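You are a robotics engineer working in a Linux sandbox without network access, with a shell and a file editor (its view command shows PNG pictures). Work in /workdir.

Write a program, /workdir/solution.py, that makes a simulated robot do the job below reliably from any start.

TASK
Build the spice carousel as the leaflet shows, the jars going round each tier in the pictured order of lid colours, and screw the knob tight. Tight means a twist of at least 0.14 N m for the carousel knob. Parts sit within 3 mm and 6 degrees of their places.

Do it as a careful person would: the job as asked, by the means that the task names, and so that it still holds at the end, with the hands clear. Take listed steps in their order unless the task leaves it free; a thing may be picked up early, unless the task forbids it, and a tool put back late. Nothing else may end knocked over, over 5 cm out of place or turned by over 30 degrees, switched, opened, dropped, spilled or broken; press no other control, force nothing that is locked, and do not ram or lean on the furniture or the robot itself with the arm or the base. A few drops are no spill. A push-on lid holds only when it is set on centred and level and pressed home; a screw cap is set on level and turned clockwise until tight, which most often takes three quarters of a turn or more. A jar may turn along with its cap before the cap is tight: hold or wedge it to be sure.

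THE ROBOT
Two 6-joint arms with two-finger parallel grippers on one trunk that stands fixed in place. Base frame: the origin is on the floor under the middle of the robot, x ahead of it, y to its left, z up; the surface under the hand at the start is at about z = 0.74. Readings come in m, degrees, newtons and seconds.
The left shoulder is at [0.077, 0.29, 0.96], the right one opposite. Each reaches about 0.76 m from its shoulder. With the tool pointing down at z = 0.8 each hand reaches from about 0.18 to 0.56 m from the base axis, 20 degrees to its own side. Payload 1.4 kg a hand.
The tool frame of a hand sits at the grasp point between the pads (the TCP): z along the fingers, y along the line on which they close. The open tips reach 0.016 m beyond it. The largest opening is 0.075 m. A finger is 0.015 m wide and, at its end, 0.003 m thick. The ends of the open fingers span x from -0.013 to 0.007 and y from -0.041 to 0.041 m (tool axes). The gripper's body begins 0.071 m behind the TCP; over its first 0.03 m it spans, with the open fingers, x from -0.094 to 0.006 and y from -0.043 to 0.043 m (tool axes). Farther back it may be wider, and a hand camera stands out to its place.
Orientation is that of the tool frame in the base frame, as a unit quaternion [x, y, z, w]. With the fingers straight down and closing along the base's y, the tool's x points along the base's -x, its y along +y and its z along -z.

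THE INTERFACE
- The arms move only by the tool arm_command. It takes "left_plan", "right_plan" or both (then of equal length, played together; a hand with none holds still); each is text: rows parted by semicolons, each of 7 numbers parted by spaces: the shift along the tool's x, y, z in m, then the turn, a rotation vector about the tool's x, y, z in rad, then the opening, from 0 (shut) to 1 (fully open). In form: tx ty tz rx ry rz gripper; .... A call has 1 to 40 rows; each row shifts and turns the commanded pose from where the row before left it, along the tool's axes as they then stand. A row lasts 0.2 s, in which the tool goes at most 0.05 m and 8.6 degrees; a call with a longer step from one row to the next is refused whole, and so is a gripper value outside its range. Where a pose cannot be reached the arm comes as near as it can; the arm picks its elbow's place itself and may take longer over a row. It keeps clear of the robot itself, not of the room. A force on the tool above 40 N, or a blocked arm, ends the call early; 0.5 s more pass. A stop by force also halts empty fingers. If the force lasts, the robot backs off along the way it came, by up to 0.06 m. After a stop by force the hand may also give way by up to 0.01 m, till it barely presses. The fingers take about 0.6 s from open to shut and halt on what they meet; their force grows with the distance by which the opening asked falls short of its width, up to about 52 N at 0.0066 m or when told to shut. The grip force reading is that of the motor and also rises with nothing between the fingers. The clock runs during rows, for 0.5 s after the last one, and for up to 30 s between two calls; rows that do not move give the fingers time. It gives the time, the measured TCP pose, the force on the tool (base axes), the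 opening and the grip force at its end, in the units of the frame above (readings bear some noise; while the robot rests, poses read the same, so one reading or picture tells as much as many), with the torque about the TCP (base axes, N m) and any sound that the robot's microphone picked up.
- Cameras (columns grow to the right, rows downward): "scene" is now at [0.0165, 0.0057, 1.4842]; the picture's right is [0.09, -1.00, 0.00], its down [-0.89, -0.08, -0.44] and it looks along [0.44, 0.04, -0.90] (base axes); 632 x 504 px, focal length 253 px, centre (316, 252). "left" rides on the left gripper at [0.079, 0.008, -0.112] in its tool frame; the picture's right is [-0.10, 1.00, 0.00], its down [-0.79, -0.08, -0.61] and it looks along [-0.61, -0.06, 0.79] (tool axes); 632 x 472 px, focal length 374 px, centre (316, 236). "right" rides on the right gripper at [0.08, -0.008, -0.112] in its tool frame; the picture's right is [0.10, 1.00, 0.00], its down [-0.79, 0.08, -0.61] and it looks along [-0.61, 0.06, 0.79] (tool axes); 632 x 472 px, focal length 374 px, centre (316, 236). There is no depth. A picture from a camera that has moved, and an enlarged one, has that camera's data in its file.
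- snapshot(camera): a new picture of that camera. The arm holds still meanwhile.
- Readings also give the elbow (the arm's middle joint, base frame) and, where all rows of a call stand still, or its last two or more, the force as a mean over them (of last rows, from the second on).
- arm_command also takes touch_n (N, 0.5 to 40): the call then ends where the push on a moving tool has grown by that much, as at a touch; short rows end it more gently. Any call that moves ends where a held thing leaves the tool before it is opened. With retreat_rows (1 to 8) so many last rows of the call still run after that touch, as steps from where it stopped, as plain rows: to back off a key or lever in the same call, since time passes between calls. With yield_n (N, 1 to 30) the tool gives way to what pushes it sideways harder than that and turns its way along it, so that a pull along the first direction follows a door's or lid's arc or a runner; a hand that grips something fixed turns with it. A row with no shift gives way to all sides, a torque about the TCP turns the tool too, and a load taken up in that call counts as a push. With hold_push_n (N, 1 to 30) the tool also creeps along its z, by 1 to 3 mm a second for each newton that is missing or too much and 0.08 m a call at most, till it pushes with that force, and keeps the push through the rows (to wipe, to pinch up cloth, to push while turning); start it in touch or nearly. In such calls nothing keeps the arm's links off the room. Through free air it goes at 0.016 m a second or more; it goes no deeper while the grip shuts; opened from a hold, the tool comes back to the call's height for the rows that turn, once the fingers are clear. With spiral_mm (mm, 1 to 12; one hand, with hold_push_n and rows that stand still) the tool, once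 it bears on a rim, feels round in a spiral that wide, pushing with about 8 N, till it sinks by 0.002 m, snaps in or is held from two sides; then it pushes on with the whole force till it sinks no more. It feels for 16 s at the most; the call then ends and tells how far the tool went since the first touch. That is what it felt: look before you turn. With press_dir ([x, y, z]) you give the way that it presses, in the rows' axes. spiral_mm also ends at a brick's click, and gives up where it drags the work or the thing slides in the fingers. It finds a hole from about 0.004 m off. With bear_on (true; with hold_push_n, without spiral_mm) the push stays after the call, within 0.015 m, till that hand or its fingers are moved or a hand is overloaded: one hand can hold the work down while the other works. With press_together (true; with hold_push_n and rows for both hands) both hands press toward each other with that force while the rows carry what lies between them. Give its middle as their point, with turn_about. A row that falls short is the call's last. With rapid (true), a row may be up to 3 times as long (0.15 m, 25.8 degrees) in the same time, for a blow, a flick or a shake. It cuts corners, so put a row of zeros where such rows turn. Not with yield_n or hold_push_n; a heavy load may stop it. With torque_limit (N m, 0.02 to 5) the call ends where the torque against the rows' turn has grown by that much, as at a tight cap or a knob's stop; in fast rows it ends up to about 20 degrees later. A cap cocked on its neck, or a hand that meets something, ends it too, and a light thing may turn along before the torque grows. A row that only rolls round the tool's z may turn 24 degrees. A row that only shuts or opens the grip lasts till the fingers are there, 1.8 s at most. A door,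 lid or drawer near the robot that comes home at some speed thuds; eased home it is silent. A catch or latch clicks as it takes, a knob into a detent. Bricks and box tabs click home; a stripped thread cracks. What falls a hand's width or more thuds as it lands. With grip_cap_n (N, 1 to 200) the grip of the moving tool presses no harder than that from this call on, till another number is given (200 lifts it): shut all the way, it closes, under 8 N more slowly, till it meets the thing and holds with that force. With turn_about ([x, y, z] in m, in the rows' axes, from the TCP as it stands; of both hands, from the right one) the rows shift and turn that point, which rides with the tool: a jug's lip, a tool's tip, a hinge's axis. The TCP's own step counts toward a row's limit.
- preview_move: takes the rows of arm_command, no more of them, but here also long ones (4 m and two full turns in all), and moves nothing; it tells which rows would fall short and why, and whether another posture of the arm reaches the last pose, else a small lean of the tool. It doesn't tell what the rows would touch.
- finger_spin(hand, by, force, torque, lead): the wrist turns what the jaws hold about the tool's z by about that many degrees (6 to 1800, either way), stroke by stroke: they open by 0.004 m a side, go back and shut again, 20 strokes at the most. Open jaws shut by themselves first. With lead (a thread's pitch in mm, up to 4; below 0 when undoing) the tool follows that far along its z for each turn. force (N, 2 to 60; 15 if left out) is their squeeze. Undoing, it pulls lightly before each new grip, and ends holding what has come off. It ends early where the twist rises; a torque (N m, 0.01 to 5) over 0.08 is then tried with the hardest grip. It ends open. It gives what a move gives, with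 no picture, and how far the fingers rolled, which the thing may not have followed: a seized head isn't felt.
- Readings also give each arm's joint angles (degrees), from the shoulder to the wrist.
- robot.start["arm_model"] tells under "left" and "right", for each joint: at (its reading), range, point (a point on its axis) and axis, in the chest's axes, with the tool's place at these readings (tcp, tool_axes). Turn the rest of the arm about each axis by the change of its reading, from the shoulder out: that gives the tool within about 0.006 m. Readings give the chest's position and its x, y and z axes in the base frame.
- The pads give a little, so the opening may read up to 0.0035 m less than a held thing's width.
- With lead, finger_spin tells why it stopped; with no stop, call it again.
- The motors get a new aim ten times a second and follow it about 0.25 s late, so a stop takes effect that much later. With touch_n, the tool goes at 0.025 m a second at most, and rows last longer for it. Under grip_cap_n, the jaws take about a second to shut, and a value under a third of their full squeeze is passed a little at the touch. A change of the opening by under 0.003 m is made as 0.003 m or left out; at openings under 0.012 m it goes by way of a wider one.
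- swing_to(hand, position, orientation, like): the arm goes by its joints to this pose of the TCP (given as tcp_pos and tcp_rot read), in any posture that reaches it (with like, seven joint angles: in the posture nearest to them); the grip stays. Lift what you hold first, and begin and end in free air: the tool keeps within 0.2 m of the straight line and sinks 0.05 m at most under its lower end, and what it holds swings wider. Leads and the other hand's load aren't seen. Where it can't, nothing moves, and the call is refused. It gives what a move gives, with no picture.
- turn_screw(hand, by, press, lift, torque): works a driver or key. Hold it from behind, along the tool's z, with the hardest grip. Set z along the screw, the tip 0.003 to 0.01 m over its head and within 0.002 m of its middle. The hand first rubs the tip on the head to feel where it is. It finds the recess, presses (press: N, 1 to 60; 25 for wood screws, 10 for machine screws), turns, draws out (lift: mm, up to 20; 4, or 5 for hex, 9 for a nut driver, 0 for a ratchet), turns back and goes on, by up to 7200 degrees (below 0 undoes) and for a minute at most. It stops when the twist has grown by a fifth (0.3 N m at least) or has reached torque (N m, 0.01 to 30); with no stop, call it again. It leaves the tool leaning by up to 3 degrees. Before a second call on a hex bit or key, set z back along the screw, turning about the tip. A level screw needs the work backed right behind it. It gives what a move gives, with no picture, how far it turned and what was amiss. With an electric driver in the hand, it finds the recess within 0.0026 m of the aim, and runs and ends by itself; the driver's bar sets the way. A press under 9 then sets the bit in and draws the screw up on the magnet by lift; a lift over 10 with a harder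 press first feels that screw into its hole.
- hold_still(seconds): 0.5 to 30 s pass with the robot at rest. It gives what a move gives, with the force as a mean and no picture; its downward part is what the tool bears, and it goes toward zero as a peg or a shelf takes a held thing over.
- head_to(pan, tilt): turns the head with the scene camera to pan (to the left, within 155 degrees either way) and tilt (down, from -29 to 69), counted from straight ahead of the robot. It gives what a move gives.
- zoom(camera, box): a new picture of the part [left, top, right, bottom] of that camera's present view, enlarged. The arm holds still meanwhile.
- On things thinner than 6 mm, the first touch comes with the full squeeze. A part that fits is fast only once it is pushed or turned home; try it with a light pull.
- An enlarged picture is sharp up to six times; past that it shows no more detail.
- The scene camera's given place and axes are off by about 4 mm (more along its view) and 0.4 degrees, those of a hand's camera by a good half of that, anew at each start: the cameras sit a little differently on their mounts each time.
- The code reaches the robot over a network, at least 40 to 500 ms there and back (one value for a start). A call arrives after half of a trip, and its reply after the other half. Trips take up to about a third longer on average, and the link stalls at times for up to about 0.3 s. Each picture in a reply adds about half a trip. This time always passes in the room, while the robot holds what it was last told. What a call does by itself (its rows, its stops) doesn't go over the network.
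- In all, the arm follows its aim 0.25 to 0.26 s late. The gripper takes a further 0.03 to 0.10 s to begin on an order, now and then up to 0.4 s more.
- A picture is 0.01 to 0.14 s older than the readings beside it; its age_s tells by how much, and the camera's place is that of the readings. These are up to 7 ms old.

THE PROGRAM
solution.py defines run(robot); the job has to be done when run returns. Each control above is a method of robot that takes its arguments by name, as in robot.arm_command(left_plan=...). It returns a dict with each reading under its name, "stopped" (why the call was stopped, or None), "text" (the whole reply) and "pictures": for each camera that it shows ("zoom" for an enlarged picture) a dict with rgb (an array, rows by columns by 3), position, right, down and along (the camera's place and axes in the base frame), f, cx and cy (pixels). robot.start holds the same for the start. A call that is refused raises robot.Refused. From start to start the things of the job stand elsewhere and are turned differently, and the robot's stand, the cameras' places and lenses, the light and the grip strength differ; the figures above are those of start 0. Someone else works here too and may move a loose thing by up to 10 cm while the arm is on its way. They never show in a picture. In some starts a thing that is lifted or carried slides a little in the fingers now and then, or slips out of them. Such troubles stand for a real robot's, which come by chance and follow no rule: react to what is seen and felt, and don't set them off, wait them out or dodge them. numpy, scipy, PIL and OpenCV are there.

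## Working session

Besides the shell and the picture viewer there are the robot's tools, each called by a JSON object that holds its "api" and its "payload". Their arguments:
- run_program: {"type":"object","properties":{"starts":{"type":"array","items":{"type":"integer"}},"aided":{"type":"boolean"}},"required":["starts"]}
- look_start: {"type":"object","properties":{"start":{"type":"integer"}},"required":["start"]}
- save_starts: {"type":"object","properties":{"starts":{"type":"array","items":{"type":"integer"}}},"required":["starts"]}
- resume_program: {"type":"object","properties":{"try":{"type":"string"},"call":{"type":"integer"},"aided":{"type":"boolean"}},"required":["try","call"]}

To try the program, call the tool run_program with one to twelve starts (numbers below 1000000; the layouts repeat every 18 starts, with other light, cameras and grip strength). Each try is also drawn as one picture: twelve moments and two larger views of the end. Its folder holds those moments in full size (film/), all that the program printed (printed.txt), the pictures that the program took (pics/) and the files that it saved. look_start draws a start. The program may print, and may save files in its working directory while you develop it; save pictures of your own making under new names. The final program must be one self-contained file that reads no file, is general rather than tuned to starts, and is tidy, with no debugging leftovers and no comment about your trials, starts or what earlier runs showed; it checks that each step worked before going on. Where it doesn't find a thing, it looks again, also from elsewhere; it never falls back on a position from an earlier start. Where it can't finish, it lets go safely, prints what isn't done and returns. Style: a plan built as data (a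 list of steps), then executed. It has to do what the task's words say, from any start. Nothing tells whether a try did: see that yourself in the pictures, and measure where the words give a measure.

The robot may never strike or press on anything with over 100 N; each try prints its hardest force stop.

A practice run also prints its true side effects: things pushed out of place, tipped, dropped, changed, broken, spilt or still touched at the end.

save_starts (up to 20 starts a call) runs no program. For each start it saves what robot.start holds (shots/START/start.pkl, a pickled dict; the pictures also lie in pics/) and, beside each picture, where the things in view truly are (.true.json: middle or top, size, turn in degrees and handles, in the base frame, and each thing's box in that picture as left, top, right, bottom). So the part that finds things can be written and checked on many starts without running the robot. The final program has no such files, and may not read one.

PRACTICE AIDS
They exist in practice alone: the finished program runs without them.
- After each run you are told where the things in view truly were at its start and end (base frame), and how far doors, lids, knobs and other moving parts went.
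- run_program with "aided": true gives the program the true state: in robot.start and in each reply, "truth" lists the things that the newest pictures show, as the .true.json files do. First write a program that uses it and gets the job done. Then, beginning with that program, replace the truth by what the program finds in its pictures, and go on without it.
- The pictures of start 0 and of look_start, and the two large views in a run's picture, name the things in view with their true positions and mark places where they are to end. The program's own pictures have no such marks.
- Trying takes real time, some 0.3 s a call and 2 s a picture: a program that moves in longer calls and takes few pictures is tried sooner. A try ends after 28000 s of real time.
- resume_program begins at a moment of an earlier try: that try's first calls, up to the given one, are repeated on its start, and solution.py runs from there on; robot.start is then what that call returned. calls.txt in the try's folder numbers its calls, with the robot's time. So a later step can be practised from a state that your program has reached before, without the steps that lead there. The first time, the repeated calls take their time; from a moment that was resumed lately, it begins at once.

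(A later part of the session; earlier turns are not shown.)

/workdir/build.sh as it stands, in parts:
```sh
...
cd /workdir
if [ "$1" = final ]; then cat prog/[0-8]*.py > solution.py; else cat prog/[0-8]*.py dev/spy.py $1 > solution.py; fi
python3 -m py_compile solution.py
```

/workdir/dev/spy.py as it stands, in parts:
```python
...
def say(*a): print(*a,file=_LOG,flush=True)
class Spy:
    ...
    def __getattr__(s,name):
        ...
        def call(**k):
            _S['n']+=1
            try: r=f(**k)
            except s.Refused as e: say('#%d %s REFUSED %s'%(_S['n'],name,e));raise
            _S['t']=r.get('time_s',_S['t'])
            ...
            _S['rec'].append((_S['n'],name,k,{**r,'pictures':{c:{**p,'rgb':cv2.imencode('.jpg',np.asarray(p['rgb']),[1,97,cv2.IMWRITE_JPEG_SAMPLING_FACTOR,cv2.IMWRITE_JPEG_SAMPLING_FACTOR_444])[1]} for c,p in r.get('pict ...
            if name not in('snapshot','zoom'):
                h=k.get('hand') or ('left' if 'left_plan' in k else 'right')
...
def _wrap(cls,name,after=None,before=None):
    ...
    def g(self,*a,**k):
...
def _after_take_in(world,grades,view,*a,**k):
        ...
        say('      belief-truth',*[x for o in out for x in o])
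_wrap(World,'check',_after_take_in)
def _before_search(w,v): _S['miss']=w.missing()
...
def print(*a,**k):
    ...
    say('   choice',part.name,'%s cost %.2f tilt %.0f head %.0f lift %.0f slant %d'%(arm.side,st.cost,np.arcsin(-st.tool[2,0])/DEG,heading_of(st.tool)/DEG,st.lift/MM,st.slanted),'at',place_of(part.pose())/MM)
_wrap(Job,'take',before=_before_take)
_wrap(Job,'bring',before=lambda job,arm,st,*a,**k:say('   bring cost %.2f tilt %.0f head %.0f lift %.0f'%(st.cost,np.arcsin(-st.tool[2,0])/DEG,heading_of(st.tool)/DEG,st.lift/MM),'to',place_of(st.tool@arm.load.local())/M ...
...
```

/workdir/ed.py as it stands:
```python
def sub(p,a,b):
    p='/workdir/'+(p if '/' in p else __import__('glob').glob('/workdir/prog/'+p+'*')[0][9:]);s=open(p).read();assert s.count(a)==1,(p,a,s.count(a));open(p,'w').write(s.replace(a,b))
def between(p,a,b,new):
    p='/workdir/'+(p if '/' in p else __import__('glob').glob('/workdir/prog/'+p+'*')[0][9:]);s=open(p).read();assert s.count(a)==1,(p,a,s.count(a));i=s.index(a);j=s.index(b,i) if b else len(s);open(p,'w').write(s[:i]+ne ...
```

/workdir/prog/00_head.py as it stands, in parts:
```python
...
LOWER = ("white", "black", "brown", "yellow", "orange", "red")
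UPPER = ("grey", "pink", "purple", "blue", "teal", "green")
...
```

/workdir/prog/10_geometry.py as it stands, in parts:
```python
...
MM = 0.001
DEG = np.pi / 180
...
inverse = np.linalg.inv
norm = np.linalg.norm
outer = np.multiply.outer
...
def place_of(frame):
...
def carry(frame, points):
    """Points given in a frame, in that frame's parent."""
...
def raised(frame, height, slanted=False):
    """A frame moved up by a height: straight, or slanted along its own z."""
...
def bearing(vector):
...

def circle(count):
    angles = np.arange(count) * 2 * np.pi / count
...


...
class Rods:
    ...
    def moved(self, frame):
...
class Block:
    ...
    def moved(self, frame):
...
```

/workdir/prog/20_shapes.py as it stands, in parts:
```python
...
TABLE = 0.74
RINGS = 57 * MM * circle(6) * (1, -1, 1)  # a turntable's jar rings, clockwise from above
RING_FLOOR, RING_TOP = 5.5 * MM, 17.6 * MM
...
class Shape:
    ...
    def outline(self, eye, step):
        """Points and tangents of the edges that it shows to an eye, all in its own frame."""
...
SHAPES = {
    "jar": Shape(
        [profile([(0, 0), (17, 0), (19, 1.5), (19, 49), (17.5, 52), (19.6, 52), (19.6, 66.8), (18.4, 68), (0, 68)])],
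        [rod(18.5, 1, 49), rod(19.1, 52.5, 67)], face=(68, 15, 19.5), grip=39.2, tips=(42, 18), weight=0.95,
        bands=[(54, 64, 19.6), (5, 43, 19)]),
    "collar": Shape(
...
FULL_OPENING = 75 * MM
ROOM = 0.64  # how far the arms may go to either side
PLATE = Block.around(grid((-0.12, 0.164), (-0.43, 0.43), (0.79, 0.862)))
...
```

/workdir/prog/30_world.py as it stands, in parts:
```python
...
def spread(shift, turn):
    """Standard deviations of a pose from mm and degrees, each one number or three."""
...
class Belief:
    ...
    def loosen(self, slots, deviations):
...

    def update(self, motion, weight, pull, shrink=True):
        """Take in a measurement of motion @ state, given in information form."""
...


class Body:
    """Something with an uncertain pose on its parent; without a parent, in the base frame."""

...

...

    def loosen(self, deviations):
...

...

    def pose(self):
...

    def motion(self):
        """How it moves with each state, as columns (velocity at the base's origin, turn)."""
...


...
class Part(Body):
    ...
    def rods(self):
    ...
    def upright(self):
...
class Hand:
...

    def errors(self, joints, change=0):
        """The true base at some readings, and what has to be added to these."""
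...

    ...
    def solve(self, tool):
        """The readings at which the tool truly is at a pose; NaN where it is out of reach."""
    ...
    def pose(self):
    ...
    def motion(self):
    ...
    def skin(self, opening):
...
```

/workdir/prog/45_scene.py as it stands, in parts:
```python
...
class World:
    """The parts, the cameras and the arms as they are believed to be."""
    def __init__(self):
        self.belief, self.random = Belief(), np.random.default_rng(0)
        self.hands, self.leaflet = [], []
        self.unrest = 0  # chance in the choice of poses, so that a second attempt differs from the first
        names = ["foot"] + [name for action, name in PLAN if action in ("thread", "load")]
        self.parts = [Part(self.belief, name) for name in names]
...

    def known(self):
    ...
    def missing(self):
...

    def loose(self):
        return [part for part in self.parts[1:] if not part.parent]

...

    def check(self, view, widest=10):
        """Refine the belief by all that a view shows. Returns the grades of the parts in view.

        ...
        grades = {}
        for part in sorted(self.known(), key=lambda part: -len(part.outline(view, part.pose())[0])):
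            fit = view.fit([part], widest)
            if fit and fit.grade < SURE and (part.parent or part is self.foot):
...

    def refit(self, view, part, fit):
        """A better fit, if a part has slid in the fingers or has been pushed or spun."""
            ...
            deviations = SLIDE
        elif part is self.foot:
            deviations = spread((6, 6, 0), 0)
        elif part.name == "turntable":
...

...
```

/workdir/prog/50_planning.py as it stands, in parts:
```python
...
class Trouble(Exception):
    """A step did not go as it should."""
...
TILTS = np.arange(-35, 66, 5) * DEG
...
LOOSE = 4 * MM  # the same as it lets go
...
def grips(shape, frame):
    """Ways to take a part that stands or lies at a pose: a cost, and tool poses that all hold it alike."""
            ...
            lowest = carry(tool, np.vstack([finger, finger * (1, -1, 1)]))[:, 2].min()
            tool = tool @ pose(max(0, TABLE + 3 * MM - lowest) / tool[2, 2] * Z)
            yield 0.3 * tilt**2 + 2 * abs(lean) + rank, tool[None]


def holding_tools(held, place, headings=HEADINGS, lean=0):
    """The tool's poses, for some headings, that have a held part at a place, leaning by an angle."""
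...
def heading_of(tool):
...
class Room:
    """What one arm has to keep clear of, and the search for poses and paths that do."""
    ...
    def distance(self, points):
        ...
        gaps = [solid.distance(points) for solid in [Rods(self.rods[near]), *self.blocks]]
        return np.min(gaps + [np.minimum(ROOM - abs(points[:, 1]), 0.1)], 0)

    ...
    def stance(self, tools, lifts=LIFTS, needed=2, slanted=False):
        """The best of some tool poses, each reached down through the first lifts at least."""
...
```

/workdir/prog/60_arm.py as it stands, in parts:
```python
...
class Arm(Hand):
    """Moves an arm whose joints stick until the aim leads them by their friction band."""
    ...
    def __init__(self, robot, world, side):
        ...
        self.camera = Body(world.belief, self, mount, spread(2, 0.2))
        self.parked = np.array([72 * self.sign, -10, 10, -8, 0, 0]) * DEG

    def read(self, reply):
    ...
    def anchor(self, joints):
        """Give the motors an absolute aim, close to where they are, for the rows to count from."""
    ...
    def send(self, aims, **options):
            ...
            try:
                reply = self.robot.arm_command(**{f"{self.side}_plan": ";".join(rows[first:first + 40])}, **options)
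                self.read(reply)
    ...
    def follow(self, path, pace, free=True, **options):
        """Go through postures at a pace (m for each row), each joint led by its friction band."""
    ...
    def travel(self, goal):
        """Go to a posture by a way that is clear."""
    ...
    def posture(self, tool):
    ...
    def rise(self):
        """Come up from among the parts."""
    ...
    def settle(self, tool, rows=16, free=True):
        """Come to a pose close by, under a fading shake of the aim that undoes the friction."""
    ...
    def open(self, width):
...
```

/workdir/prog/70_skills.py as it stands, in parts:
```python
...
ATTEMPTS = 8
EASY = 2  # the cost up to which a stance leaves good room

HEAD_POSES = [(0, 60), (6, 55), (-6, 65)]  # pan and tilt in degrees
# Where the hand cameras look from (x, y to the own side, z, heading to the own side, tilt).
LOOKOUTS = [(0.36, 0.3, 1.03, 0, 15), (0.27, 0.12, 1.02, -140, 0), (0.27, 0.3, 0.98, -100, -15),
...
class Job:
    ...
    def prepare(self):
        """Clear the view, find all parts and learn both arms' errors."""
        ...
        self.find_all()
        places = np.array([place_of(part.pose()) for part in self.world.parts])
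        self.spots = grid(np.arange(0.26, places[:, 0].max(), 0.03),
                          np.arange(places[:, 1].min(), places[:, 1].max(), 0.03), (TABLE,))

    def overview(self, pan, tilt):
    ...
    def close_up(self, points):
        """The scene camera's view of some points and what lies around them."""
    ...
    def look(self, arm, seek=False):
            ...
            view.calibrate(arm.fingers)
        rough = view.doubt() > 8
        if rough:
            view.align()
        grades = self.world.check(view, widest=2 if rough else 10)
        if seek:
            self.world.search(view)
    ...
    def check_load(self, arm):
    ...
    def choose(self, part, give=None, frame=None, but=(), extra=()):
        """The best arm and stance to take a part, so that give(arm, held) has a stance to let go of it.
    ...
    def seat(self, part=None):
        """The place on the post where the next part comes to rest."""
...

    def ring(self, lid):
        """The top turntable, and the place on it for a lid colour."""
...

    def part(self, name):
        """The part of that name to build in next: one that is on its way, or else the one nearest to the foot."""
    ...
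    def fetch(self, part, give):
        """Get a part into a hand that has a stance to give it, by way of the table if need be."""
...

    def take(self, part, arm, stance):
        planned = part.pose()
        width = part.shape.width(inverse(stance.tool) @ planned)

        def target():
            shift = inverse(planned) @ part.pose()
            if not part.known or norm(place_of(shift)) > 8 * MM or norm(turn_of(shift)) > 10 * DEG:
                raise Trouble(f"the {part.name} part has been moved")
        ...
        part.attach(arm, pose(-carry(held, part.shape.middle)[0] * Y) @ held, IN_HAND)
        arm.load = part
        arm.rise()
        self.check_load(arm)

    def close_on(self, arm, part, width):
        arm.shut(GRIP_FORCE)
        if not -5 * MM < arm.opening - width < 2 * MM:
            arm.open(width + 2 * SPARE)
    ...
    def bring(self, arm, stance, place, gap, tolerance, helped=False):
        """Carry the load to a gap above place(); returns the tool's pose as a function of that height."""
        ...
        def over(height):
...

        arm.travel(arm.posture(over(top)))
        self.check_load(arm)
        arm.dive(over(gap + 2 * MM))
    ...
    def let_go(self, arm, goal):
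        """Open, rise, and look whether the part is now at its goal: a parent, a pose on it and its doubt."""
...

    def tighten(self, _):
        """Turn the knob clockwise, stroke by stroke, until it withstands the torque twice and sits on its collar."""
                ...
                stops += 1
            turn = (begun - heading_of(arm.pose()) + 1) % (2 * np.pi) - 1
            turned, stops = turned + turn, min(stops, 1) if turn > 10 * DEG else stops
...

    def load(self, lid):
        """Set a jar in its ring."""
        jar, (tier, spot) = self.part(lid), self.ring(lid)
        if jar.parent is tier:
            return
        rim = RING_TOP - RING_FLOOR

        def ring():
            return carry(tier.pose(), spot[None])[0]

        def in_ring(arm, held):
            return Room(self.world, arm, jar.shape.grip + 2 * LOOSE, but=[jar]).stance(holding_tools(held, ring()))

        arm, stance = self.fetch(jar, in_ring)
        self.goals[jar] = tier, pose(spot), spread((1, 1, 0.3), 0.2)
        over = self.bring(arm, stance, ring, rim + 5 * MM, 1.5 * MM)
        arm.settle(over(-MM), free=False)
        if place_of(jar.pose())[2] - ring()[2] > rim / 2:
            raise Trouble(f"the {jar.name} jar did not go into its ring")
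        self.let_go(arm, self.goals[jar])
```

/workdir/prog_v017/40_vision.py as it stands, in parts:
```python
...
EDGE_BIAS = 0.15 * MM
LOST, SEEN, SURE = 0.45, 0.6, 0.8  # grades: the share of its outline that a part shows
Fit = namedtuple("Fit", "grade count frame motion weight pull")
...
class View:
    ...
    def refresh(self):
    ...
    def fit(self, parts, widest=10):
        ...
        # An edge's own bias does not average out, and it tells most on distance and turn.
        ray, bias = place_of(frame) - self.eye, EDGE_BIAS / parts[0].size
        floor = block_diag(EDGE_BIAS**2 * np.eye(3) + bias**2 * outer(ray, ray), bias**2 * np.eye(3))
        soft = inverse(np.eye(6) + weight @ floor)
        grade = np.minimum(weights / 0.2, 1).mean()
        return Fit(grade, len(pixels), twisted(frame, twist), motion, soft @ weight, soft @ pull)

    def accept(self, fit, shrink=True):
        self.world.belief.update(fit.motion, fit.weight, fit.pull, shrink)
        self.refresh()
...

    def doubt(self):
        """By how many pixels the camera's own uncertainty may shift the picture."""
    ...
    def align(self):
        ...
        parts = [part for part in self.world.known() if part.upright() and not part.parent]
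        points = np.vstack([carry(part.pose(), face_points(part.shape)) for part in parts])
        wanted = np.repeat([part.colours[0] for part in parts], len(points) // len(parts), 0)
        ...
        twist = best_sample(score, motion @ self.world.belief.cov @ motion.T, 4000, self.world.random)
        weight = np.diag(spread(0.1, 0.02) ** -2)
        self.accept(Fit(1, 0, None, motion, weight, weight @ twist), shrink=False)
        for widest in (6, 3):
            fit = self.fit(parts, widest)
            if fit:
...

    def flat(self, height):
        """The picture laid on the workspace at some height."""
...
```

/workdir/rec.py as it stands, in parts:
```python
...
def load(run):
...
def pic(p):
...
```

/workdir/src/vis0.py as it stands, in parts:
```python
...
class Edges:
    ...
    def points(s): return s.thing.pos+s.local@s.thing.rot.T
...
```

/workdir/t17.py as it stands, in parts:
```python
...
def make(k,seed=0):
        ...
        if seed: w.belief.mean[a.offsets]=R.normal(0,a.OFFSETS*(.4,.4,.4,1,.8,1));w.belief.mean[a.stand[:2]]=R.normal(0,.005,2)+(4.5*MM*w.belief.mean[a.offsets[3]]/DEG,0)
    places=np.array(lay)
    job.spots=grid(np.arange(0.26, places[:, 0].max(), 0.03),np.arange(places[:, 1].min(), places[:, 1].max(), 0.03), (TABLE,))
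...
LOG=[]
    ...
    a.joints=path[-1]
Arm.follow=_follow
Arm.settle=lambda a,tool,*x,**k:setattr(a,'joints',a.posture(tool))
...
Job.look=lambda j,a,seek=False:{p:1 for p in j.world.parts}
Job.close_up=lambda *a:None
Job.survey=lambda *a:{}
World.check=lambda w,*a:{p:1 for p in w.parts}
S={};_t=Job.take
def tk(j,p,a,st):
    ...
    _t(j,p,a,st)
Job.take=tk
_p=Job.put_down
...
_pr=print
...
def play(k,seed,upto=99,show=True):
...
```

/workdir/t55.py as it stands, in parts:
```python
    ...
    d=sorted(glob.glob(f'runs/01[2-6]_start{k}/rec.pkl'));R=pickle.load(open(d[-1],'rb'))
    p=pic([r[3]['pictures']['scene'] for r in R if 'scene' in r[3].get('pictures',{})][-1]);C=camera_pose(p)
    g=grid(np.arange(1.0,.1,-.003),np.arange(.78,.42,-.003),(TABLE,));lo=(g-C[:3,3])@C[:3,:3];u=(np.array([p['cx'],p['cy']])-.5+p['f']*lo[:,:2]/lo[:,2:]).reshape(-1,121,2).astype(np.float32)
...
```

View /tmp/m.png

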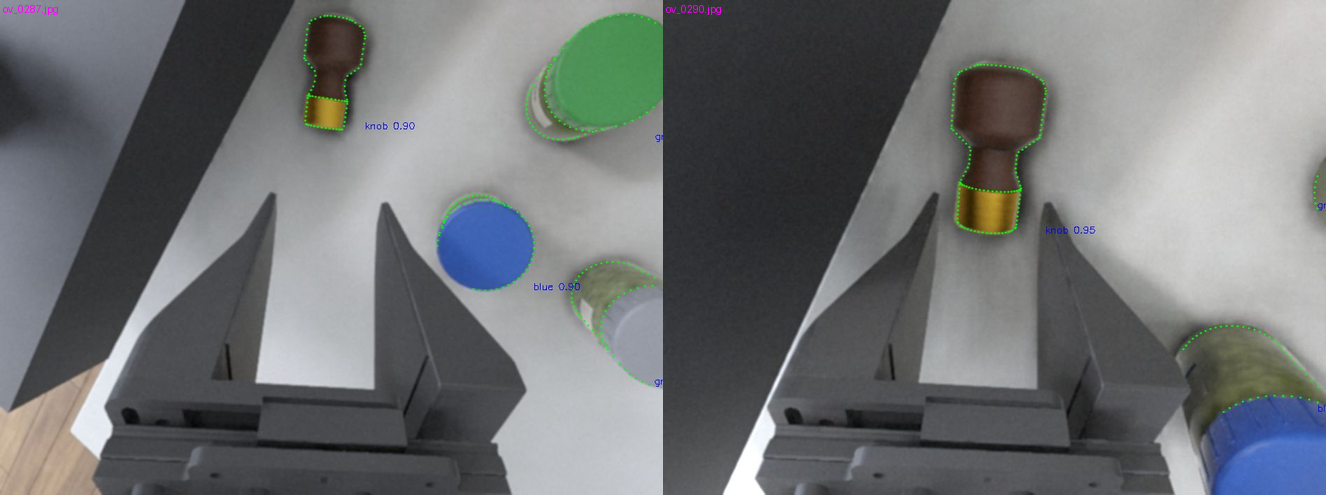

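```bash
cd /workdir; cp -r prog prog_v022; python - <<'EOF'
from ed import *
# belief
between('30','    def update(self, motion, weight, pull, shrink=True):','class Body:','''    def update(self, motion, weight, pull, share=1):
        """Take in a measurement of motion @ state, in information form; only a share of it lessens the doubt."""
        mixed = self.cov @ motion.T
        self.mean = self.mean + mixed @ np.linalg.solve(np.eye(6) + weight @ motion @ mixed, pull)
        cov = self.cov - mixed @ np.linalg.solve(np.eye(6) + share * weight @ motion @ mixed, share * weight @ mixed.T)
        self.cov = (cov + cov.T) / 2


''')
sub('30','''    def errors(self, joints, change=0):''','''    def unlearn(self):
        self.belief.loosen(self.slots, np.r_[self.STAND, self.OFFSETS, self.SAG, self.PLAY] / 4)

    def errors(self, joints, change=0):''')
# vision
sub('40','''        ray, bias = place_of(frame) - self.eye, EDGE_BIAS / parts[0].size
        floor = block_diag(EDGE_BIAS**2 * np.eye(3) + bias**2 * outer(ray, ray), bias**2 * np.eye(3))
        soft = inverse(np.eye(6) + weight @ floor)
        grade = np.minimum(weights / 0.2, 1).mean()
''','''        grade = np.minimum(weights / 0.2, 1).mean()
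        ray, bias = place_of(frame) - self.eye, EDGE_BIAS * (1 + 15 * max(0, SURE - grade))
        floor = block_diag(np.eye(3) + outer(ray, ray) / parts[0].size ** 2, np.eye(3) / parts[0].size ** 2)
        soft = inverse(np.eye(6) + bias**2 * weight @ floor)
''')
sub('40','''    def accept(self, fit, shrink=True):
        self.world.belief.update(fit.motion, fit.weight, fit.pull, shrink)''','''    def accept(self, fit, share=1):
        self.world.belief.update(fit.motion, fit.weight, fit.pull, share)''')
between('40','    def doubt(self):','        points = np.vstack([carry(part.pose(), face_points','''    def count(self, part):
        """How many points of a part's outline are in view."""
        return len(part.outline(self, part.pose())[0])

    def align(self):
        """Bring a hand's camera into line with the outlines of all parts at rest at once."""
        parts = sorted(self.world.resting(), key=self.count, reverse=True)
        for widest, share in ((20, 0), (5, 0.03)):
            fit = self.fit(parts, widest)
            if fit:
                self.accept(fit, share)

    def align_colours(self):
        """Bring a hand's camera roughly into line with the colours of the parts on the table."""
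        parts = [part for part in self.world.known() if part.upright() and not part.parent]
''')
between('40','        weight = np.diag(spread(0.1, 0.02) ** -2)','    def flat(self','''        weight = np.diag(spread(0.1, 0.02) ** -2)
        self.accept(Fit(1, 0, None, motion, weight, weight @ twist), share=0.002)

''')
# scene
sub('45','''    def loose(self):''','''    def resting(self):
        return [part for part in self.known() if part.parent not in self.hands]

    def loose(self):''')
sub('45','def check(self, view, widest=10):','def check(self, view):')
sub('45','''sorted(self.known(), key=lambda part: -len(part.outline(view, part.pose())[0])):
            fit = view.fit([part], widest)''','''sorted(self.known(), key=view.count, reverse=True):
            fit = view.fit([part])''')
sub('45','''    def refit(self, view, part, fit):''','''    def check_from_hand(self, view):
        """The same for a hand's view. If it fits poorly, try whether the arm is not where it is believed to be."""
        start, offers = self.state(), []
        for steps in ([], [view.align], [view.align_colours, view.align]):
            self.restore(*start, view)
            if steps:
                view.camera.parent.unlearn()
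            for step in steps:
                step()
            grades = self.check(view)
            rated = [(grade, view.count(part) + 1) for part, grade in grades.items() if part.parent not in self.hands]
            worth = sum(grade * count for grade, count in rated) / sum(count for _, count in rated) if rated else 1
            offers.append((worth - 0.06 * bool(steps), grades, self.state()))
            if worth > SURE:
                break
        _, grades, state = max(offers, key=lambda offer: offer[0])
        self.restore(*state, view)
        return grades

    def state(self):
        return self.belief.mean.copy(), self.belief.cov.copy(), self.known()

    def restore(self, mean, cov, known, view):
        self.belief.mean, self.belief.cov = mean.copy(), cov.copy()
        for part in self.parts:
            part.known = part in known
        view.refresh()

    def refit(self, view, part, fit):''')
sub('45','        elif part is self.foot:\n','        elif part is self.foot and not view.camera.parent:\n')
sub('45','''        self.hands, self.leaflet = [], []
''','''        self.hands, self.leaflet = [], []
        self.sides = np.array([-ROOM, ROOM])  # walls may stand beyond these
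''')
sub('20','ROOM = 0.64  # how far the arms may go to either side','ROOM = 0.57  # how far the arms may go to either side, unless parts stand farther out')
sub('50','''        return np.min(gaps + [np.minimum(ROOM - abs(points[:, 1]), 0.1)], 0)''','''        right, left = self.world.sides
        return np.min(gaps + [points[:, 1] - right, left - points[:, 1]], 0).clip(max=0.1)''')
sub('50','''            tool = tool @ pose(max(0, TABLE + 3 * MM - lowest) / tool[2, 2] * Z)
            yield 0.3 * tilt**2 + 2 * abs(lean) + rank, tool[None]''','''            short = max(0, TABLE + 2.5 * MM - lowest) / -tool[2, 2]
            yield 0.3 * tilt**2 + 2 * abs(lean) + rank + (short / (5 * MM)) ** 2, (tool @ pose(-short * Z))[None]''')
sub('60','np.array([72 * self.sign, -10, 10, -8, 0, 0])','np.array([50 * self.sign, -12, 12, -8, 0, 0])')
sub('70','''        rough = view.doubt() > 8
        if rough:
            view.align()
        grades = self.world.check(view, widest=2 if rough else 10)
''','''        grades = self.world.check_from_hand(view)
''')
sub('70','''        places = np.array([place_of(part.pose()) for part in self.world.parts])
''','''        places = np.array([place_of(part.pose()) for part in self.world.parts])
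        taken = np.r_[self.world.rods().skin()[:, 1], self.world.sides - self.world.sides / ROOM * 0.06]
        self.world.sides = np.array([taken.min() - 0.06, taken.max() + 0.06])
''')
sub('70','if not -5 * MM < arm.opening - width < 2 * MM:','if not -3.5 * MM < arm.opening - width < 2 * MM:')
sub('70','''        arm.travel(arm.posture(over(top)))
''','''        self.world.check(self.close_up(place() + 0.13 * circle(4)))
        arm.travel(arm.posture(over(top)))
''')
sub('70','''        taken = np.r_[self.world.rods().skin()[:, 1], self.world.sides - self.world.sides / ROOM * 0.06]
        self.world.sides = np.array([taken.min() - 0.06, taken.max() + 0.06])
''','''        taken = self.world.rods().skin()[:, 1]
        self.world.sides = min(taken.min() - 0.06, -ROOM), max(taken.max() + 0.06, ROOM)
''')
sub('45','self.sides = np.array([-ROOM, ROOM])','self.sides = -ROOM, ROOM')
EOF
grep -h "grip_cap_n" runs/022_*/dev.txt | sed 's/.* w\([0-9.]*\) g.*/\1/' | sort -n | uniq -c | awk '{printf "%s×%s ",$2,$1}'; echo
cat > t56.py <<'EOF'
# first looks, offline, on all layouts
exec(open('rec.py').read())
class Replay:
    Refused=KeyError
    def __init__(s,R): s.R=R;s.start=R[0][3];s.i=0
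    def __getattr__(s,name):
        def call(**k):
            while True:
                s.i+=1
                if s.R[s.i][1]==name and (name!='arm_command'): break
            r=s.R[s.i][3];return {**r,'pictures':{c:pic(p) for c,p in r.get('pictures',{}).items()}}
        return call
Arm.follow=lambda *a,**k:0
_c=World.check;N=[0]
def ck(w,v): N[0]+=1;return _c(w,v)
World.check=ck
_l=Job.look
def lk(j,a,seek=False):
    N[0]=0;t=time.time();g=_l(j,a,seek);print('%s n%d %.2f/%.2f(%d) %.0fs'%(a.side[0],N[0],np.mean(list(g.values())),min(g.values()),len(g),time.time()-t),end=' | ');return g
Job.look=lk
def trav(a,goal):
    a.belief.loosen(a.offsets,a.PLAY/3);a.anchor(goal)
Arm.travel=trav
def gw(j,arm=None):
    for o in j.arms:
        if o is not arm and abs(o.joints[0])<abs(o.parked[0])-5*DEG: o.travel(o.parked)
Job.give_way=gw
for run in sys.argv[1:]:
    R=load(run);job=Job(Replay(R));print(run,end=' ')
    try: job.prepare()
    except Exception as e: print(repr(e)[:80],end='')
    print([p.name for p in job.world.missing()],np.round(job.world.sides,2),flush=True)
EOF
python t56.py 022_start1 022_start4 022_start13 016_start3 016_start5 > /tmp/a.txt & python t56.py 016_start8 016_start14 016_start15 016_start16 016_start17; wait; cat /tmp/a.txt
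```

```text
0.0×1 18.7×1 22.1×2 22.5×2 22.7×2 23.1×1 25.9×1 26.2×1 26.3×2 26.6×1 26.7×3 26.9×2 27.0×1 27.5×2 27.7×1 31.3×1 31.5×5 31.6×3 31.7×44 31.9×13 32.0×8 38.6×2 38.7×12 38.9×16 39.0×2 39.1×8 
016_start8 l n1 0.93/0.81(9) 0s | l n1 0.90/0.84(5) 0s | ValueError('min() iterable argument is empty')[] [-0.57  0.57]
016_start14 l n1 0.98/0.94(6) 0s | l n1 0.91/0.75(8) 0s | ValueError('min() iterable argument is empty')[] [-0.57  0.57]
016_start15 l n1 0.93/0.71(6) 0s | l n1 0.93/0.83(9) 0s | ValueError('min() iterable argument is empty')[] [-0.57  0.57]
016_start16 l n3 0.98/0.88(10) 1s | l n1 0.95/0.79(6) 0s | ValueError('min() iterable argument is empty')[] [-0.57  0.57]
016_start17 l n1 0.98/0.94(5) 0s | l n1 0.95/0.88(7) 0s | ValueError('min() iterable argument is empty')[] [-0.57  0.57]
022_start1 l n1 0.98/0.94(6) 1s | l n1 0.96/0.88(9) 1s | r n3 0.30/0.30(1) 2s | r n3 0.85/0.70(6) 1s | KeyError('left')['turntable', 'blue', 'green'] [-0.57  0.57]
022_start4 l n1 0.97/0.94(8) 0s | l n1 0.98/0.94(7) 0s | ValueError('min() iterable argument is empty')[] [-0.57  0.57]
022_start13 l n1 0.99/0.97(4) 0s | l n1 0.97/0.92(7) 0s | r n3 0.23/0.23(1) 1s | r n2 0.95/0.87(5) 1s | l n1 0.92/0.92(1) 1s | ValueError('min() iterable argument is empty')['turntable', 'grey'] [-0.57  0.57]
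016_start3 l n1 0.99/0.96(6) 0s | l n1 0.96/0.90(7) 0s | ValueError('min() iterable argument is empty')[] [-0.57  0.57]
016_start5 l n1 0.97/0.88(6) 0s | l n1 0.96/0.93(6) 0s | r n3 0.21/0.21(1) 2s | r n2 0.97/0.92(7) 1s | IndexError('list index out of range')['turntable'] [-0.57  0.57]
numpy/_core/fromnumeric.py:3860: RuntimeWarning: Mean of empty slice.
  return _methods._mean(a, axis=axis, dtype=dtype,
numpy/_core/_methods.py:144: RuntimeWarning: invalid value encountered in scalar divide
  ret = ret.dtype.type(ret / rcount)
numpy/_core/fromnumeric.py:3860: RuntimeWarning: Mean of empty slice.
  return _methods._mean(a, axis=axis, dtype=dtype,
numpy/_core/_methods.py:144: RuntimeWarning: invalid value encountered in scalar divide
  ret = ret.dtype.type(ret / rcount)
```

```bash
cd /workdir; sed -i 's/abs(o.joints\[0\])<abs(o.parked\[0\])-5\*DEG/o.sign*o.joints[0]<60*DEG/' t56.py; python t56.py 022_start1 022_start4 022_start13 016_start3 016_start5 > /tmp/a.txt 2>&1 & python t56.py 016_start8 016_start14 016_start15 016_start16 016_start17 2>&1; wait; cat /tmp/a.txt
```

```text
016_start8 l n1 0.93/0.81(9) 0s | l n1 0.90/0.84(5) 0s | r n1 0.98/0.93(6) 0s | r n1 0.97/0.90(6) 0s | [] [-0.57  0.62]
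016_start14 l n1 0.98/0.94(6) 0s | l n1 0.91/0.75(8) 0s | r n1 0.92/0.79(6) 0s | r n1 0.90/0.78(9) 0s | [] [-0.57  0.57]
016_start15 l n1 0.93/0.71(6) 0s | l n1 0.93/0.83(9) 0s | r n1 0.93/0.73(7) 0s | r n1 0.92/0.74(8) 0s | [] [-0.58  0.57]
016_start16 l n3 0.98/0.88(10) 1s | l n1 0.95/0.79(6) 0s | r n1 0.94/0.75(8) 0s | r n1 0.96/0.91(5) 0s | [] [-0.61  0.57]
016_start17 l n1 0.98/0.94(5) 0s | l n1 0.95/0.88(7) 0s | r n1 0.92/0.77(5) 0s | r n1 0.95/0.87(8) 0s | [] [-0.58  0.57]
022_start1 l n1 0.98/0.94(6) 1s | l n1 0.96/0.88(9) 1s | r n2 0.95/0.86(5) 1s | r n1 0.91/0.70(8) 1s | [] [-0.57  0.58]
022_start4 l n1 0.97/0.94(8) 0s | l n1 0.98/0.94(7) 0s | r n1 0.97/0.94(7) 0s | r n1 0.95/0.86(8) 0s | [] [-0.57  0.57]
022_start13 l n1 0.99/0.97(4) 0s | l n1 0.97/0.92(7) 0s | r n1 0.97/0.93(9) 0s | r n1 0.97/0.90(5) 0s | [] [-0.58  0.57]
016_start3 l n1 0.99/0.96(6) 0s | l n1 0.96/0.90(7) 0s | r n1 0.96/0.85(8) 0s | r n1 0.96/0.85(8) 0s | [] [-0.59  0.57]
016_start5 l n1 0.97/0.88(6) 0s | l n1 0.96/0.93(6) 0s | r n1 0.97/0.91(8) 0s | r n1 0.97/0.92(7) 0s | [] [-0.57  0.57]
```

```bash
cd /workdir; sed -n 50,80p t17.py; sed -i 's/^    places=np.array(lay)$/    places=np.array(lay);tk=w.rods().skin()[:,1];w.sides=min(tk.min()-.06,-ROOM),max(tk.max()+.06,ROOM)/' t17.py
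```

```text
def pd(j,a,*x):
    p=a.load;_p(j,a,*x);LOG.append('put %s %s'%('standing' if p.upright() else 'lying',place_of(p.pose())[:2].round(2)))
Job.put_down=pd
ATTEMPTS=3
_pr=print
def print(*a,**k): _pr(*a,**k) if k else LOG.append(a[0].split(': ',1)[-1])
def play(k,seed,upto=99,show=True):
    S.clear();job=S['job']=make(k,seed);t0=time.time();out=[]
    for action,name in PLAN[:upto]:
        LOG.clear();S['name']=name;t=time.time();was=place_of(job.part(name).pose())[:2] if action in('thread','load') else ''
        try: job.do(action,name)
        except Trouble as e: out.append('FAILED %s %s %s'%(name,was,LOG[:5]));break
        if LOG or time.time()-t>15: out.append('%s %s %.0fs: '%(name,was,time.time()-t)+', '.join(LOG))
    if show: print(k,seed,'%.0fs'%(time.time()-t0),*out,sep=' | ',flush=True)
    return job
if __name__=='__main__':
  for seed in map(int,sys.argv[1].split(',')):
    for k in map(int,sys.argv[2:]): play(k,seed)
```

```bash
cd /workdir; sed -i 's/^Job.close_up=lambda \*a:None/Job.close_up=lambda *a:None/' t17.py; (TH=3 timeout 560 python t17.py 1 0 1 2 3 4 5 6 7 8 > /tmp/a.txt 2>&1 & TH=3 timeout 560 python t17.py 1 9 10 11 12 13 14 15 16 17 > /tmp/b.txt 2>&1; wait); cut -c1-330 /tmp/a.txt /tmp/b.txt
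```

```text
0 | 1 | 39s | knob [0.354 0.086] 5s: put lying [0.41 0.3 ]
1 | 1 | 48s | knob [ 0.191 -0.225] 8s: put lying [ 0.41 -0.36]
2 | 1 | 41s | carousel  3s: orange r 0.2 t50 h50 l90, put standing [ 0.26 -0.04] | knob  0s: r stroke 80 slack 32 tilt 40 | teal [0.612 0.095] 22s: put standing [ 0.26 -0.04]
3 | 1 | 35s
4 | 1 | 33s | carousel  4s: purple l 0.0 t35 h-30 l90, put standing [ 0.26 -0.01]
5 | 1 | 25s
6 | 1 | 40s
7 | 1 | 25s
9 | 1 | 40s
10 | 1 | 26s
11 | 1 | 36s | blue [ 0.28  -0.079] 6s: path 3s
12 | 1 | 26s
13 | 1 | 44s | knob  1s: r stroke 80 slack 38 tilt 45 | purple [ 0.556 -0.23 ] 22s: put standing [0.32 0.04]
14 | 1 | 37s
15 | 1 | 28s
16 | 1 | 22s
17 | 1 | 44s | carousel  14s: collar r 0.2 t-15 h30 l90, put standing [ 0.35 -0.26]
```

```bash
cd /workdir; cat > t57.py <<'EOF'
import faulthandler;faulthandler.dump_traceback_later(100,exit=True)
exec(open('t17.py').read().split("if __name__")[0])
_d=Job.do
def do(j,*a):
    t=time.time()
    try: _d(j,*a)
    finally: _pr(a,'%.0f'%(time.time()-t),LOG,flush=True)
Job.do=do
play(int(sys.argv[1]),int(sys.argv[2]))
EOF
python t57.py 8 1 2>&1 | cut -c1-200 | tail -40
```

```text
('make_room', 'carousel') 1 []
('thread', 'collar') 1 []
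('thread', 'turntable') 0 []
('load', 'white') 1 []
('load', 'black') 1 []
('load', 'brown') 1 []
('load', 'yellow') 1 []
('load', 'orange') 2 []
('load', 'red') 3 []
('inspect', 'lower tier') 0 []
('thread', 'spacer') 1 []
('thread', 'turntable') 0 []
('thread', 'collar') 1 []
('thread', 'knob') 1 []
('tighten', 'knob') 0 ['l stroke 80 slack 33 tilt 45']
('load', 'grey') 1 []
('load', 'pink') 2 []
Timeout (0:01:40)!
Thread 0x00007fc673157780 (most recent call first):
  File "/workdir/prog/30_world.py", line 156 in errors
  File "/workdir/prog/30_world.py", line 159 in frames
  File "/workdir/prog/50_planning.py", line 80 in clearance
  File "/workdir/prog/50_planning.py", line 100 in stance
  File "/workdir/prog/70_skills.py", line 179 in choose
  File "/workdir/prog/70_skills.py", line 283 in <lambda>
  File "/workdir/prog/70_skills.py", line 374 in put_down
  File "<string>", line 51 in pd
  File "/workdir/prog/70_skills.py", line 283 in fetch
  File "/workdir/prog/70_skills.py", line 524 in load
  File "/workdir/prog/70_skills.py", line 415 in do
  File "/workdir/t57.py", line 6 in do
  File "<string>", line 60 in play
  File "/workdir/t57.py", line 9 in <module>
```

```bash
cd /workdir; cat > t58.py <<'EOF'
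exec(open('t17.py').read().split("if __name__")[0])
k,seed=map(int,sys.argv[1:3])
job=play(k,seed,15);w=job.world
tier=[p for p in job.stack if p.name=='turntable'][-1];jar=job.part('grey')
_pr('foot',place_of(w.foot.pose()),[(a.side,(w.belief.mean[a.offsets]/DEG).round(1),(w.belief.mean[a.stand[:2]]/MM).round()) for a in job.arms])
for ang in range(0,360,30):
    ring=place_of(tier.pose())+.057*np.array([np.cos(ang*DEG),np.sin(ang*DEG),0])+RING_FLOOR*Z;row=[]
    nb=[SHAPES['jar'].rods.moved(pose(place_of(tier.pose())+.057*np.array([np.cos((ang+d)*DEG),np.sin((ang+d)*DEG),0])+RING_FLOOR*Z)).rows for d in (60,120,180,240,300)]
    for a in job.arms:
        best=[]
        for cost,tools in list(grips(jar.shape,pose()))[:21]:
            held=inverse(tools[0]);s=Room(w,a,jar.shape.grip+2*LOOSE,but=[jar],extra=nb).stance(holding_tools(held,ring))
            if s.cost<9: best.append('%d:%.1f'%(round(np.arcsin(-tools[0][2,0])/DEG),s.cost))
        row.append(a.side[0]+' '+' '.join(best))
    _pr(ang,*row,sep=' | ')
EOF
python t58.py 8 1 2>&1 | cut -c1-250
```

```text
8 | 1 | 16s | knob  0s: l stroke 80 slack 33 tilt 45
foot [0.525 0.03  0.74 ] [('left', array([ 1.2,  0. ,  0.8, -3. ,  1.1,  3.3]), array([-23.,  -1.])), ('right', array([ 0.3,  1. , -0.1,  2.3, -0.9,  3.1]), array([23.,  8.]))]
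0 | l  | r 
30 | l 45:2.7 50:2.5 | r 
60 | l -35:2.7 -30:2.6 -25:2.8 35:2.0 40:1.8 45:2.2 50:2.4 55:2.6 60:2.4 65:1.6 | r 
90 | l -35:1.1 -30:1.2 -25:1.3 -20:1.6 -15:1.7 25:1.7 30:1.3 35:1.3 40:1.1 45:1.0 50:0.9 55:0.8 60:0.8 65:0.7 | r 50:2.8
120 | l -35:1.3 -30:1.4 -25:1.4 -20:1.6 -15:2.1 20:1.6 25:1.4 30:1.1 35:0.9 40:0.8 45:0.7 50:0.7 55:0.7 60:0.6 65:0.6 | r 35:3.0 40:2.1 45:2.5 50:2.5 60:2.7 65:2.4
150 | l 20:1.5 25:1.2 30:1.0 35:0.9 40:0.8 45:0.7 50:0.7 55:0.6 60:0.6 65:0.6 | r -35:1.1 -30:1.3 -25:1.4 30:1.4 35:1.4 40:1.4 45:1.1 50:0.9 55:0.9 60:0.8 65:0.7
180 | l -35:1.4 -30:1.6 -25:1.8 -20:2.0 -15:2.1 20:1.6 25:1.4 30:1.1 35:0.9 40:0.8 45:0.7 50:0.7 55:0.6 60:0.6 65:0.6 | r -35:1.1 -30:1.1 -25:1.3 -20:1.4 -15:1.5 25:1.5 30:1.1 35:1.0 40:0.8 45:0.7 50:0.7 55:0.7 60:0.6 65:0.6
210 | l -35:1.2 -30:1.2 -25:1.3 25:1.7 30:1.3 35:1.3 40:1.1 45:1.0 50:0.8 55:0.8 60:0.8 65:0.7 | r -10:3.4 20:1.6 25:1.3 30:1.0 35:0.9 40:0.8 45:0.7 50:0.7 55:0.6 60:0.6 65:0.6
240 | l 30:3.0 35:1.8 40:1.8 45:2.2 50:2.4 55:2.0 60:1.7 65:1.6 | r -35:2.5 -30:2.3 -25:2.5 -20:2.6 20:1.8 25:1.4 30:1.1 35:0.9 40:0.8 45:0.7 50:0.7 55:0.6 60:0.6 65:0.6
270 | l 45:2.7 50:2.5 | r -35:1.1 -30:1.3 -25:1.3 25:1.8 30:1.3 35:1.2 40:1.1 45:0.9 50:0.8 55:0.7 60:0.7 65:0.6
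300 | l  | r -35:1.9 35:2.0 40:1.8 45:2.1 50:2.3 55:1.7 60:1.5 65:1.3
330 | l  | r 45:2.7 50:2.5
```

```bash
cd /workdir; python - <<'EOF'
from ed import *
between('70','    def ring(self, lid):','    def part(self, name):','''    def in_ring(self, jar, ring, arm, held):
        """The stance in which a hand lets go of a jar in the ring at a place."""
        return Room(self.world, arm, jar.shape.grip + 2 * LOOSE, but=[jar]).stance(holding_tools(held, ring))

    def nearest_arm(self, part):
        return min(self.arms, key=lambda arm: norm(place_of(part.pose()) - place_of(arm.base)))

    def ring_cost(self, jar, ring):
        """How hard it is for the arm next to a jar to set it in the ring at a place."""
        holds = [inverse(tools[0]) for _, tools in islice(grips(jar.shape, pose()), 7, len(TILTS), 2)]
        return min(self.in_ring(jar, ring, self.nearest_arm(jar), held).cost for held in holds)

    def ring(self, lid):
        """The top turntable, and the place on it for a lid colour."""
        tier = [part for part in self.stack if part.name == "turntable"][-1]
        lids, spots = LOWER if lid in LOWER else UPPER, RINGS + RING_FLOOR * Z
        if tier not in self.first_ring:
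            jars, rings = [self.part(name) for name in lids], carry(tier.pose(), spots)
            places = np.array([place_of(jar.pose()) for jar in jars])
            costs = [norm(places - np.roll(rings, -k, 0), axis=1).sum() + self.ring_cost(jars[0], ring) / 2
                     for k, ring in enumerate(rings)]
            self.first_ring[tier] = np.argmin(costs)
        return tier, spots[(self.first_ring[tier] + lids.index(lid)) % 6]

''')
sub('70','''    def take(self, part, arm, stance):
        planned''','''    def take(self, part, arm, stance):
        self.grasp(part, arm, stance)
        arm.rise()
        self.check_load(arm)

    def grasp(self, part, arm, stance):
        planned''')
sub('70','''        arm.load = part
        arm.rise()
        self.check_load(arm)
''','''        arm.load = part
''')
s=open('prog/70_skills.py').read()
i=s.index('\n    def load(self, lid):');s=s[:i]
s=s.replace('''    def tighten(self, _):''','''    def load(self, lid):
        """Set a jar in its ring, which is first spun round to the arm if it is hard to reach."""
        jar, (tier, spot) = self.part(lid), self.ring(lid)

        def ring():
            return carry(tier.pose(), spot[None])[0]

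        for _ in range(3):
            way = place_of(self.nearest_arm(jar).base) - self.seat()
            turn = wrapped(bearing(way) - bearing(ring() - self.seat()), -90 * DEG)
            if not jar.parent and abs(turn) > 30 * DEG and self.ring_cost(jar, ring()) > HANDY:
                self.spin(tier, turn.clip(-MOST_SPIN, MOST_SPIN))
        if jar.parent is not tier:
            arm, stance = self.fetch(jar, lambda arm, held: self.in_ring(jar, ring(), arm, held))
            self.goals[jar] = tier, pose(spot), spread((1, 1, 0.3), 0.2)
            over = self.bring(arm, stance, ring, RING_DEPTH + 5 * MM, 1.5 * MM)
            self.seat_jar(arm, over(-MM))

    def seat_jar(self, arm, tool):
        jar = arm.load
        arm.settle(tool, free=False)
        tier, local, _ = self.goals[jar]
        if (jar.pose() - tier.pose() @ local)[2, 3] > RING_DEPTH / 2:
            raise Trouble(f"the {jar.name} jar did not go into its ring")
        self.let_go(arm, self.goals[jar])

    def spin(self, tier, turn):
        """Spin a tier by carrying one of its jars round, if there is one that lends itself to it."""
        jars = [part for part in self.world.parts if part.parent is tier]

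        def swung(frame, turns):
            return pose(self.seat(), outer(turns, Z)) @ pose(-self.seat()) @ frame

        def at_end(jar, arm, held):
            room = Room(self.world, arm, jar.shape.grip + 2 * LOOSE, but=jars)
            return room.stance(swung(jar.pose() @ inverse(held), [turn]))

        offers = [(*self.choose(jar, partial(at_end, jar)), jar) for jar in jars]
        cost, arm, stance, jar = min(offers, key=lambda offer: offer[0], default=(np.inf, None, None, None))
        if cost > 3 * EASY:
            return
        self.grasp(jar, arm, stance)
        tools, begun = swung(arm.pose(), np.linspace(0, turn, 12)), bearing(place_of(jar.pose()) - self.seat())
        try:
            arm.follow(np.vstack([arm.joints, arm.posture(raised(tools[1:], 3 * MM))]), 0.005, free=False)
        finally:
            tier.rest = tier.rest @ pose(turn=(bearing(place_of(jar.pose()) - self.seat()) - begun) * Z)
            tier.loosen(spread(0, (0, 0, 3)))
        self.seat_jar(arm, tools[-1])

    def tighten(self, _):''')
s=s.replace('''turn = (begun - heading_of(arm.pose()) + 1) % (2 * np.pi) - 1''','turn = wrapped(begun - heading_of(arm.pose()), -60 * DEG)')
s=s.replace('''EASY = 2  # the cost up to which a stance leaves good room
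''','''EASY = 2  # the cost up to which a stance leaves good room
HANDY = 1.4  # the cost up to which a ring is loaded where it is
MOST_SPIN = 80 * DEG  # of a tier, in one go
''')
open('prog/70_skills.py','w').write(s)
sub('10','def circle(count):','''def wrapped(angle, lowest):
    return (angle - lowest) % (2 * np.pi) + lowest


def circle(count):''')
EOF
sed -n 4,10p prog/20_shapes.py; grep -n "RING_TOP" prog/*; cat dev/x7.py
```

```text
TABLE = 0.74
RINGS = 57 * MM * circle(6) * (1, -1, 1)  # a turntable's jar rings, clockwise from above
RING_FLOOR, RING_TOP = 5.5 * MM, 17.6 * MM
POST_TOP, FOOT_TOP = 187 * MM, 18 * MM
THREAD_START, PITCH = 181 * MM, 1.25 * MM  # where the knob rests before it is turned

# Colours are relative to the table's, which evens out light and camera.
prog/20_shapes.py:6:RING_FLOOR, RING_TOP = 5.5 * MM, 17.6 * MM
def tell(job,arm,tag):
    job.robot.snapshot(camera=arm.side)
    T=_S['truth'];T=T['things'] if isinstance(T,dict) else T
    say('TELL',tag,*[(t['name'][9:],t['centre'],t['yaw'],t['tilt']) for t in T if 'knob' in t['name'] or 'foot' in t['name'] or 'turntable' in t['name'] or 'collar' in t['name']],'head %.1f'%(heading_of(arm.pose())/DEG),'z %.1f'%(arm.pose()[2,3]/MM))
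def experiment(robot):
    job = load_state(robot,'/workdir/runs/020_start5/state_0232.pkl')
    arm=job.arms[0];hi,lo=22*DEG,-98*DEG
    def tools(hs,z=0): return pose(job.post_top()+(.024+z)*Z)@tool_turn(hs,20*DEG)@pose(-16*MM*Z)
    send=arm.send;stops=0
    for i in range(20):
        z=-.4*MM*min(i,14)
        arm.shut(30)
        arm.send=lambda aims:send(aims,torque_limit=0.2)
        try: arm.follow(np.vstack([arm.joints,arm.posture(tools(np.linspace(hi,lo,22)[1:],z-MM))]),0.03,False)
        except Trouble as e: say('STOP',e,_S['rec'][-2][3]['text']);stops+=1
        arm.send=send
        tell(job,arm,'stroke %d'%i)
        arm.open(0.044)
        arm.follow(np.vstack([arm.joints,arm.posture(tools(np.linspace(heading_of(arm.pose()),hi,22)[1:],z))]),0.04,False)
        if i==10: arm.send=None;del arm.send;save_state(job,'back')
        if stops==3: break
```

```bash
cd /workdir; python - <<'EOF'
from ed import *
sub('20','RING_FLOOR, RING_TOP = 5.5 * MM, 17.6 * MM','RING_FLOOR, RING_DEPTH = 5.5 * MM, 12 * MM')
sub('dev/spy.py',"_wrap(Job,'take',before=_before_take)","_wrap(Job,'grasp',before=_before_take)\n_wrap(Job,'spin',before=lambda job,tier,turn:say('   SPIN %.0f'%(turn/DEG)))")
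sub('dev/spy.py',"_wrap(World,'check',_after_take_in)","""_plain_check=World.check
def _check(w,v):
    g=_plain_check(w,v);_S['checks']=_S.get('checks',0)+1
    if not v.camera.parent: _after_take_in(w,g,v)
    return g
World.check=_check
_wrap(World,'check_from_hand',lambda w,g,v:(_after_take_in(w,g,v),_S['checks']>1 and say('      REALIGN tries',_S['checks'])),lambda w,v:_S.update(checks=0))""")
sub('dev/spy.py',"            if name not in('snapshot','zoom'):","            for l in r.get('text','').split('\\n'):\n                if 'leant' in l: print('LEANT',_S['n'],l)\n            if name not in('snapshot','zoom'):")
EOF
sed -i 's/^Arm.follow=_follow/Arm.follow=_follow\n_sp=Job.spin\ndef sp(j,t,a): LOG.append("spin %.0f"%(a\/DEG));_sp(j,t,a)\nJob.spin=sp/; s/^S={};_t=Job.take/S={};_t=Job.grasp/; s/^Job.take=tk/Job.grasp=tk/' t17.py
grep "state at" runs/022_start13/dev.txt | tail -9
(TH=2.5 timeout 560 python t17.py 1 8 2 13 0 1 3 4 5 6  > /tmp/a.txt 2>&1 & TH=2.5 timeout 560 python t17.py 1 7 9 10 11 12 14 15 16 17 > /tmp/b.txt 2>&1; wait); cut -c1-430 /tmp/a.txt /tmp/b.txt
```

```text
=== state at call 375 ('thread', 'knob') t=728 cpu=90
=== state at call 412 ('tighten', 'knob') t=804 cpu=96
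=== state at call 576 ('load', 'grey') t=1253 cpu=109
=== state at call 596 ('load', 'pink') t=1294 cpu=112
=== state at call 620 ('load', 'purple') t=1350 cpu=117
=== state at call 666 ('load', 'blue') t=1476 cpu=146
=== state at call 690 ('load', 'teal') t=1531 cpu=152
=== state at call 708 ('load', 'green') t=1568 cpu=156
=== state at call 738 ('inspect', 'upper tier') t=1625 cpu=160
8 | 1 | 69s | knob  0s: l stroke 80 slack 33 tilt 45 | purple [0.543 0.311] 6s: spin 80, grey r 0.2 t55 h-10 l90 | blue [ 0.319 -0.327] 15s: spin 80, purple l 1.2 t65 h-90 l90, spin 80, purple r 1.0 t45 h-20 l60 | green [ 0.394 -0.194] 11s: spin 80, teal l 0.2 t40 h-80 l90
2 | 1 | 58s | carousel  4s: orange r 0.2 t50 h50 l90, put standing [ 0.26 -0.04] | knob  0s: r stroke 80 slack 32 tilt 40 | blue [ 0.416 -0.436] 10s: spin 80, purple l 0.1 t55 h-80 l90 | green [ 0.494 -0.333] 19s: spin 80, blue r 1.4 t50 h-30 l90, spin 80, teal r 0.5 t45 h-30 l90
13 | 1 | 85s | black [ 0.624 -0.326] 4s: spin 80, white r 0.1 t45 h-20 l90 | brown [ 0.393 -0.089] 9s: spin 80, black l 0.1 t50 h-80 l90 | orange [ 0.578 -0.401] 13s: spin 80, yellow l 0.8 t50 h-90 l90 | red [0.371 0.073] 12s: spin 80, orange l 0.2 t45 h-90 l90 | knob  2s: r stroke 80 slack 38 tilt 45 | pink [ 0.289 -0.047] 2s: spin 80, grey r 0.0 t45 h-0 l90 | blue [ 0.439 -0.236] 8s: spin 80, purple l 0.2 t60 h-90 l90 | teal
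0 | 1 | 57s | knob [0.354 0.086] 5s: put lying [0.41 0.3 ]
1 | 1 | 71s | knob [ 0.191 -0.225] 9s: put lying [ 0.41 -0.36]
3 | 1 | 76s | purple [ 0.386 -0.182] 8s: path 4s | teal [0.573 0.029] 23s: spin 80, blue r 0.9 t20 h0 l30, spin 80, blue l 0.6 t35 h-100 l60
4 | 1 | 52s | carousel  5s: purple l 0.0 t35 h-30 l90, put standing [ 0.26 -0.01]
5 | 1 | 39s
7 | 1 | 129s | black [ 0.331 -0.103] 6s: spin 80, white l 0.1 t35 h-70 l90, spin 80, white r 0.0 t35 h10 l90 | orange [ 0.454 -0.192] 35s: spin 80, yellow l 0.9 t35 h-120 l30, spin 80, yellow l 0.1 t40 h-60 l90 | blue [ 0.568 -0.156] 21s: spin 80, pink l 1.2 t45 h-50 l90, spin 80, purple l 0.1 t45 h-60 l90 | green [ 0.294 -0.253] 23s: spin 80, teal l 0.4 t35 h-90 l90, spin 80, grey l 0.2 t40 h-80 l90
9 | 1 | 59s
10 | 1 | 48s | teal [0.414 0.11 ] 12s: spin 80, pink r 1.2 t45 h10 l90
11 | 1 | 90s | blue [ 0.28  -0.079] 15s: spin 80, purple l 0.1 t30 h-70 l90 | teal [ 0.364 -0.119] 17s: spin 80, blue l 0.1 t30 h-50 l90 | green [ 0.442 -0.15 ] 17s: spin 80, grey l 0.2 t35 h-80 l90
12 | 1 | 89s | blue [ 0.454 -0.077] 25s: spin 80, grey l 1.1 t15 h-140 l30, spin 80, purple l 0.1 t35 h-60 l90 | green [ 0.339 -0.218] 25s: spin 80, teal l 0.4 t35 h-90 l90, spin 80, grey l 0.2 t30 h-80 l90
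14 | 1 | 57s
15 | 1 | 81s | blue [ 0.503 -0.122] 25s: spin 80, purple l 0.8 t30 h-110 l30, spin 80, purple r 1.1 t40 h-20 l60 | green [ 0.354 -0.086] 19s: spin 80, teal l 0.1 t30 h-80 l90
```

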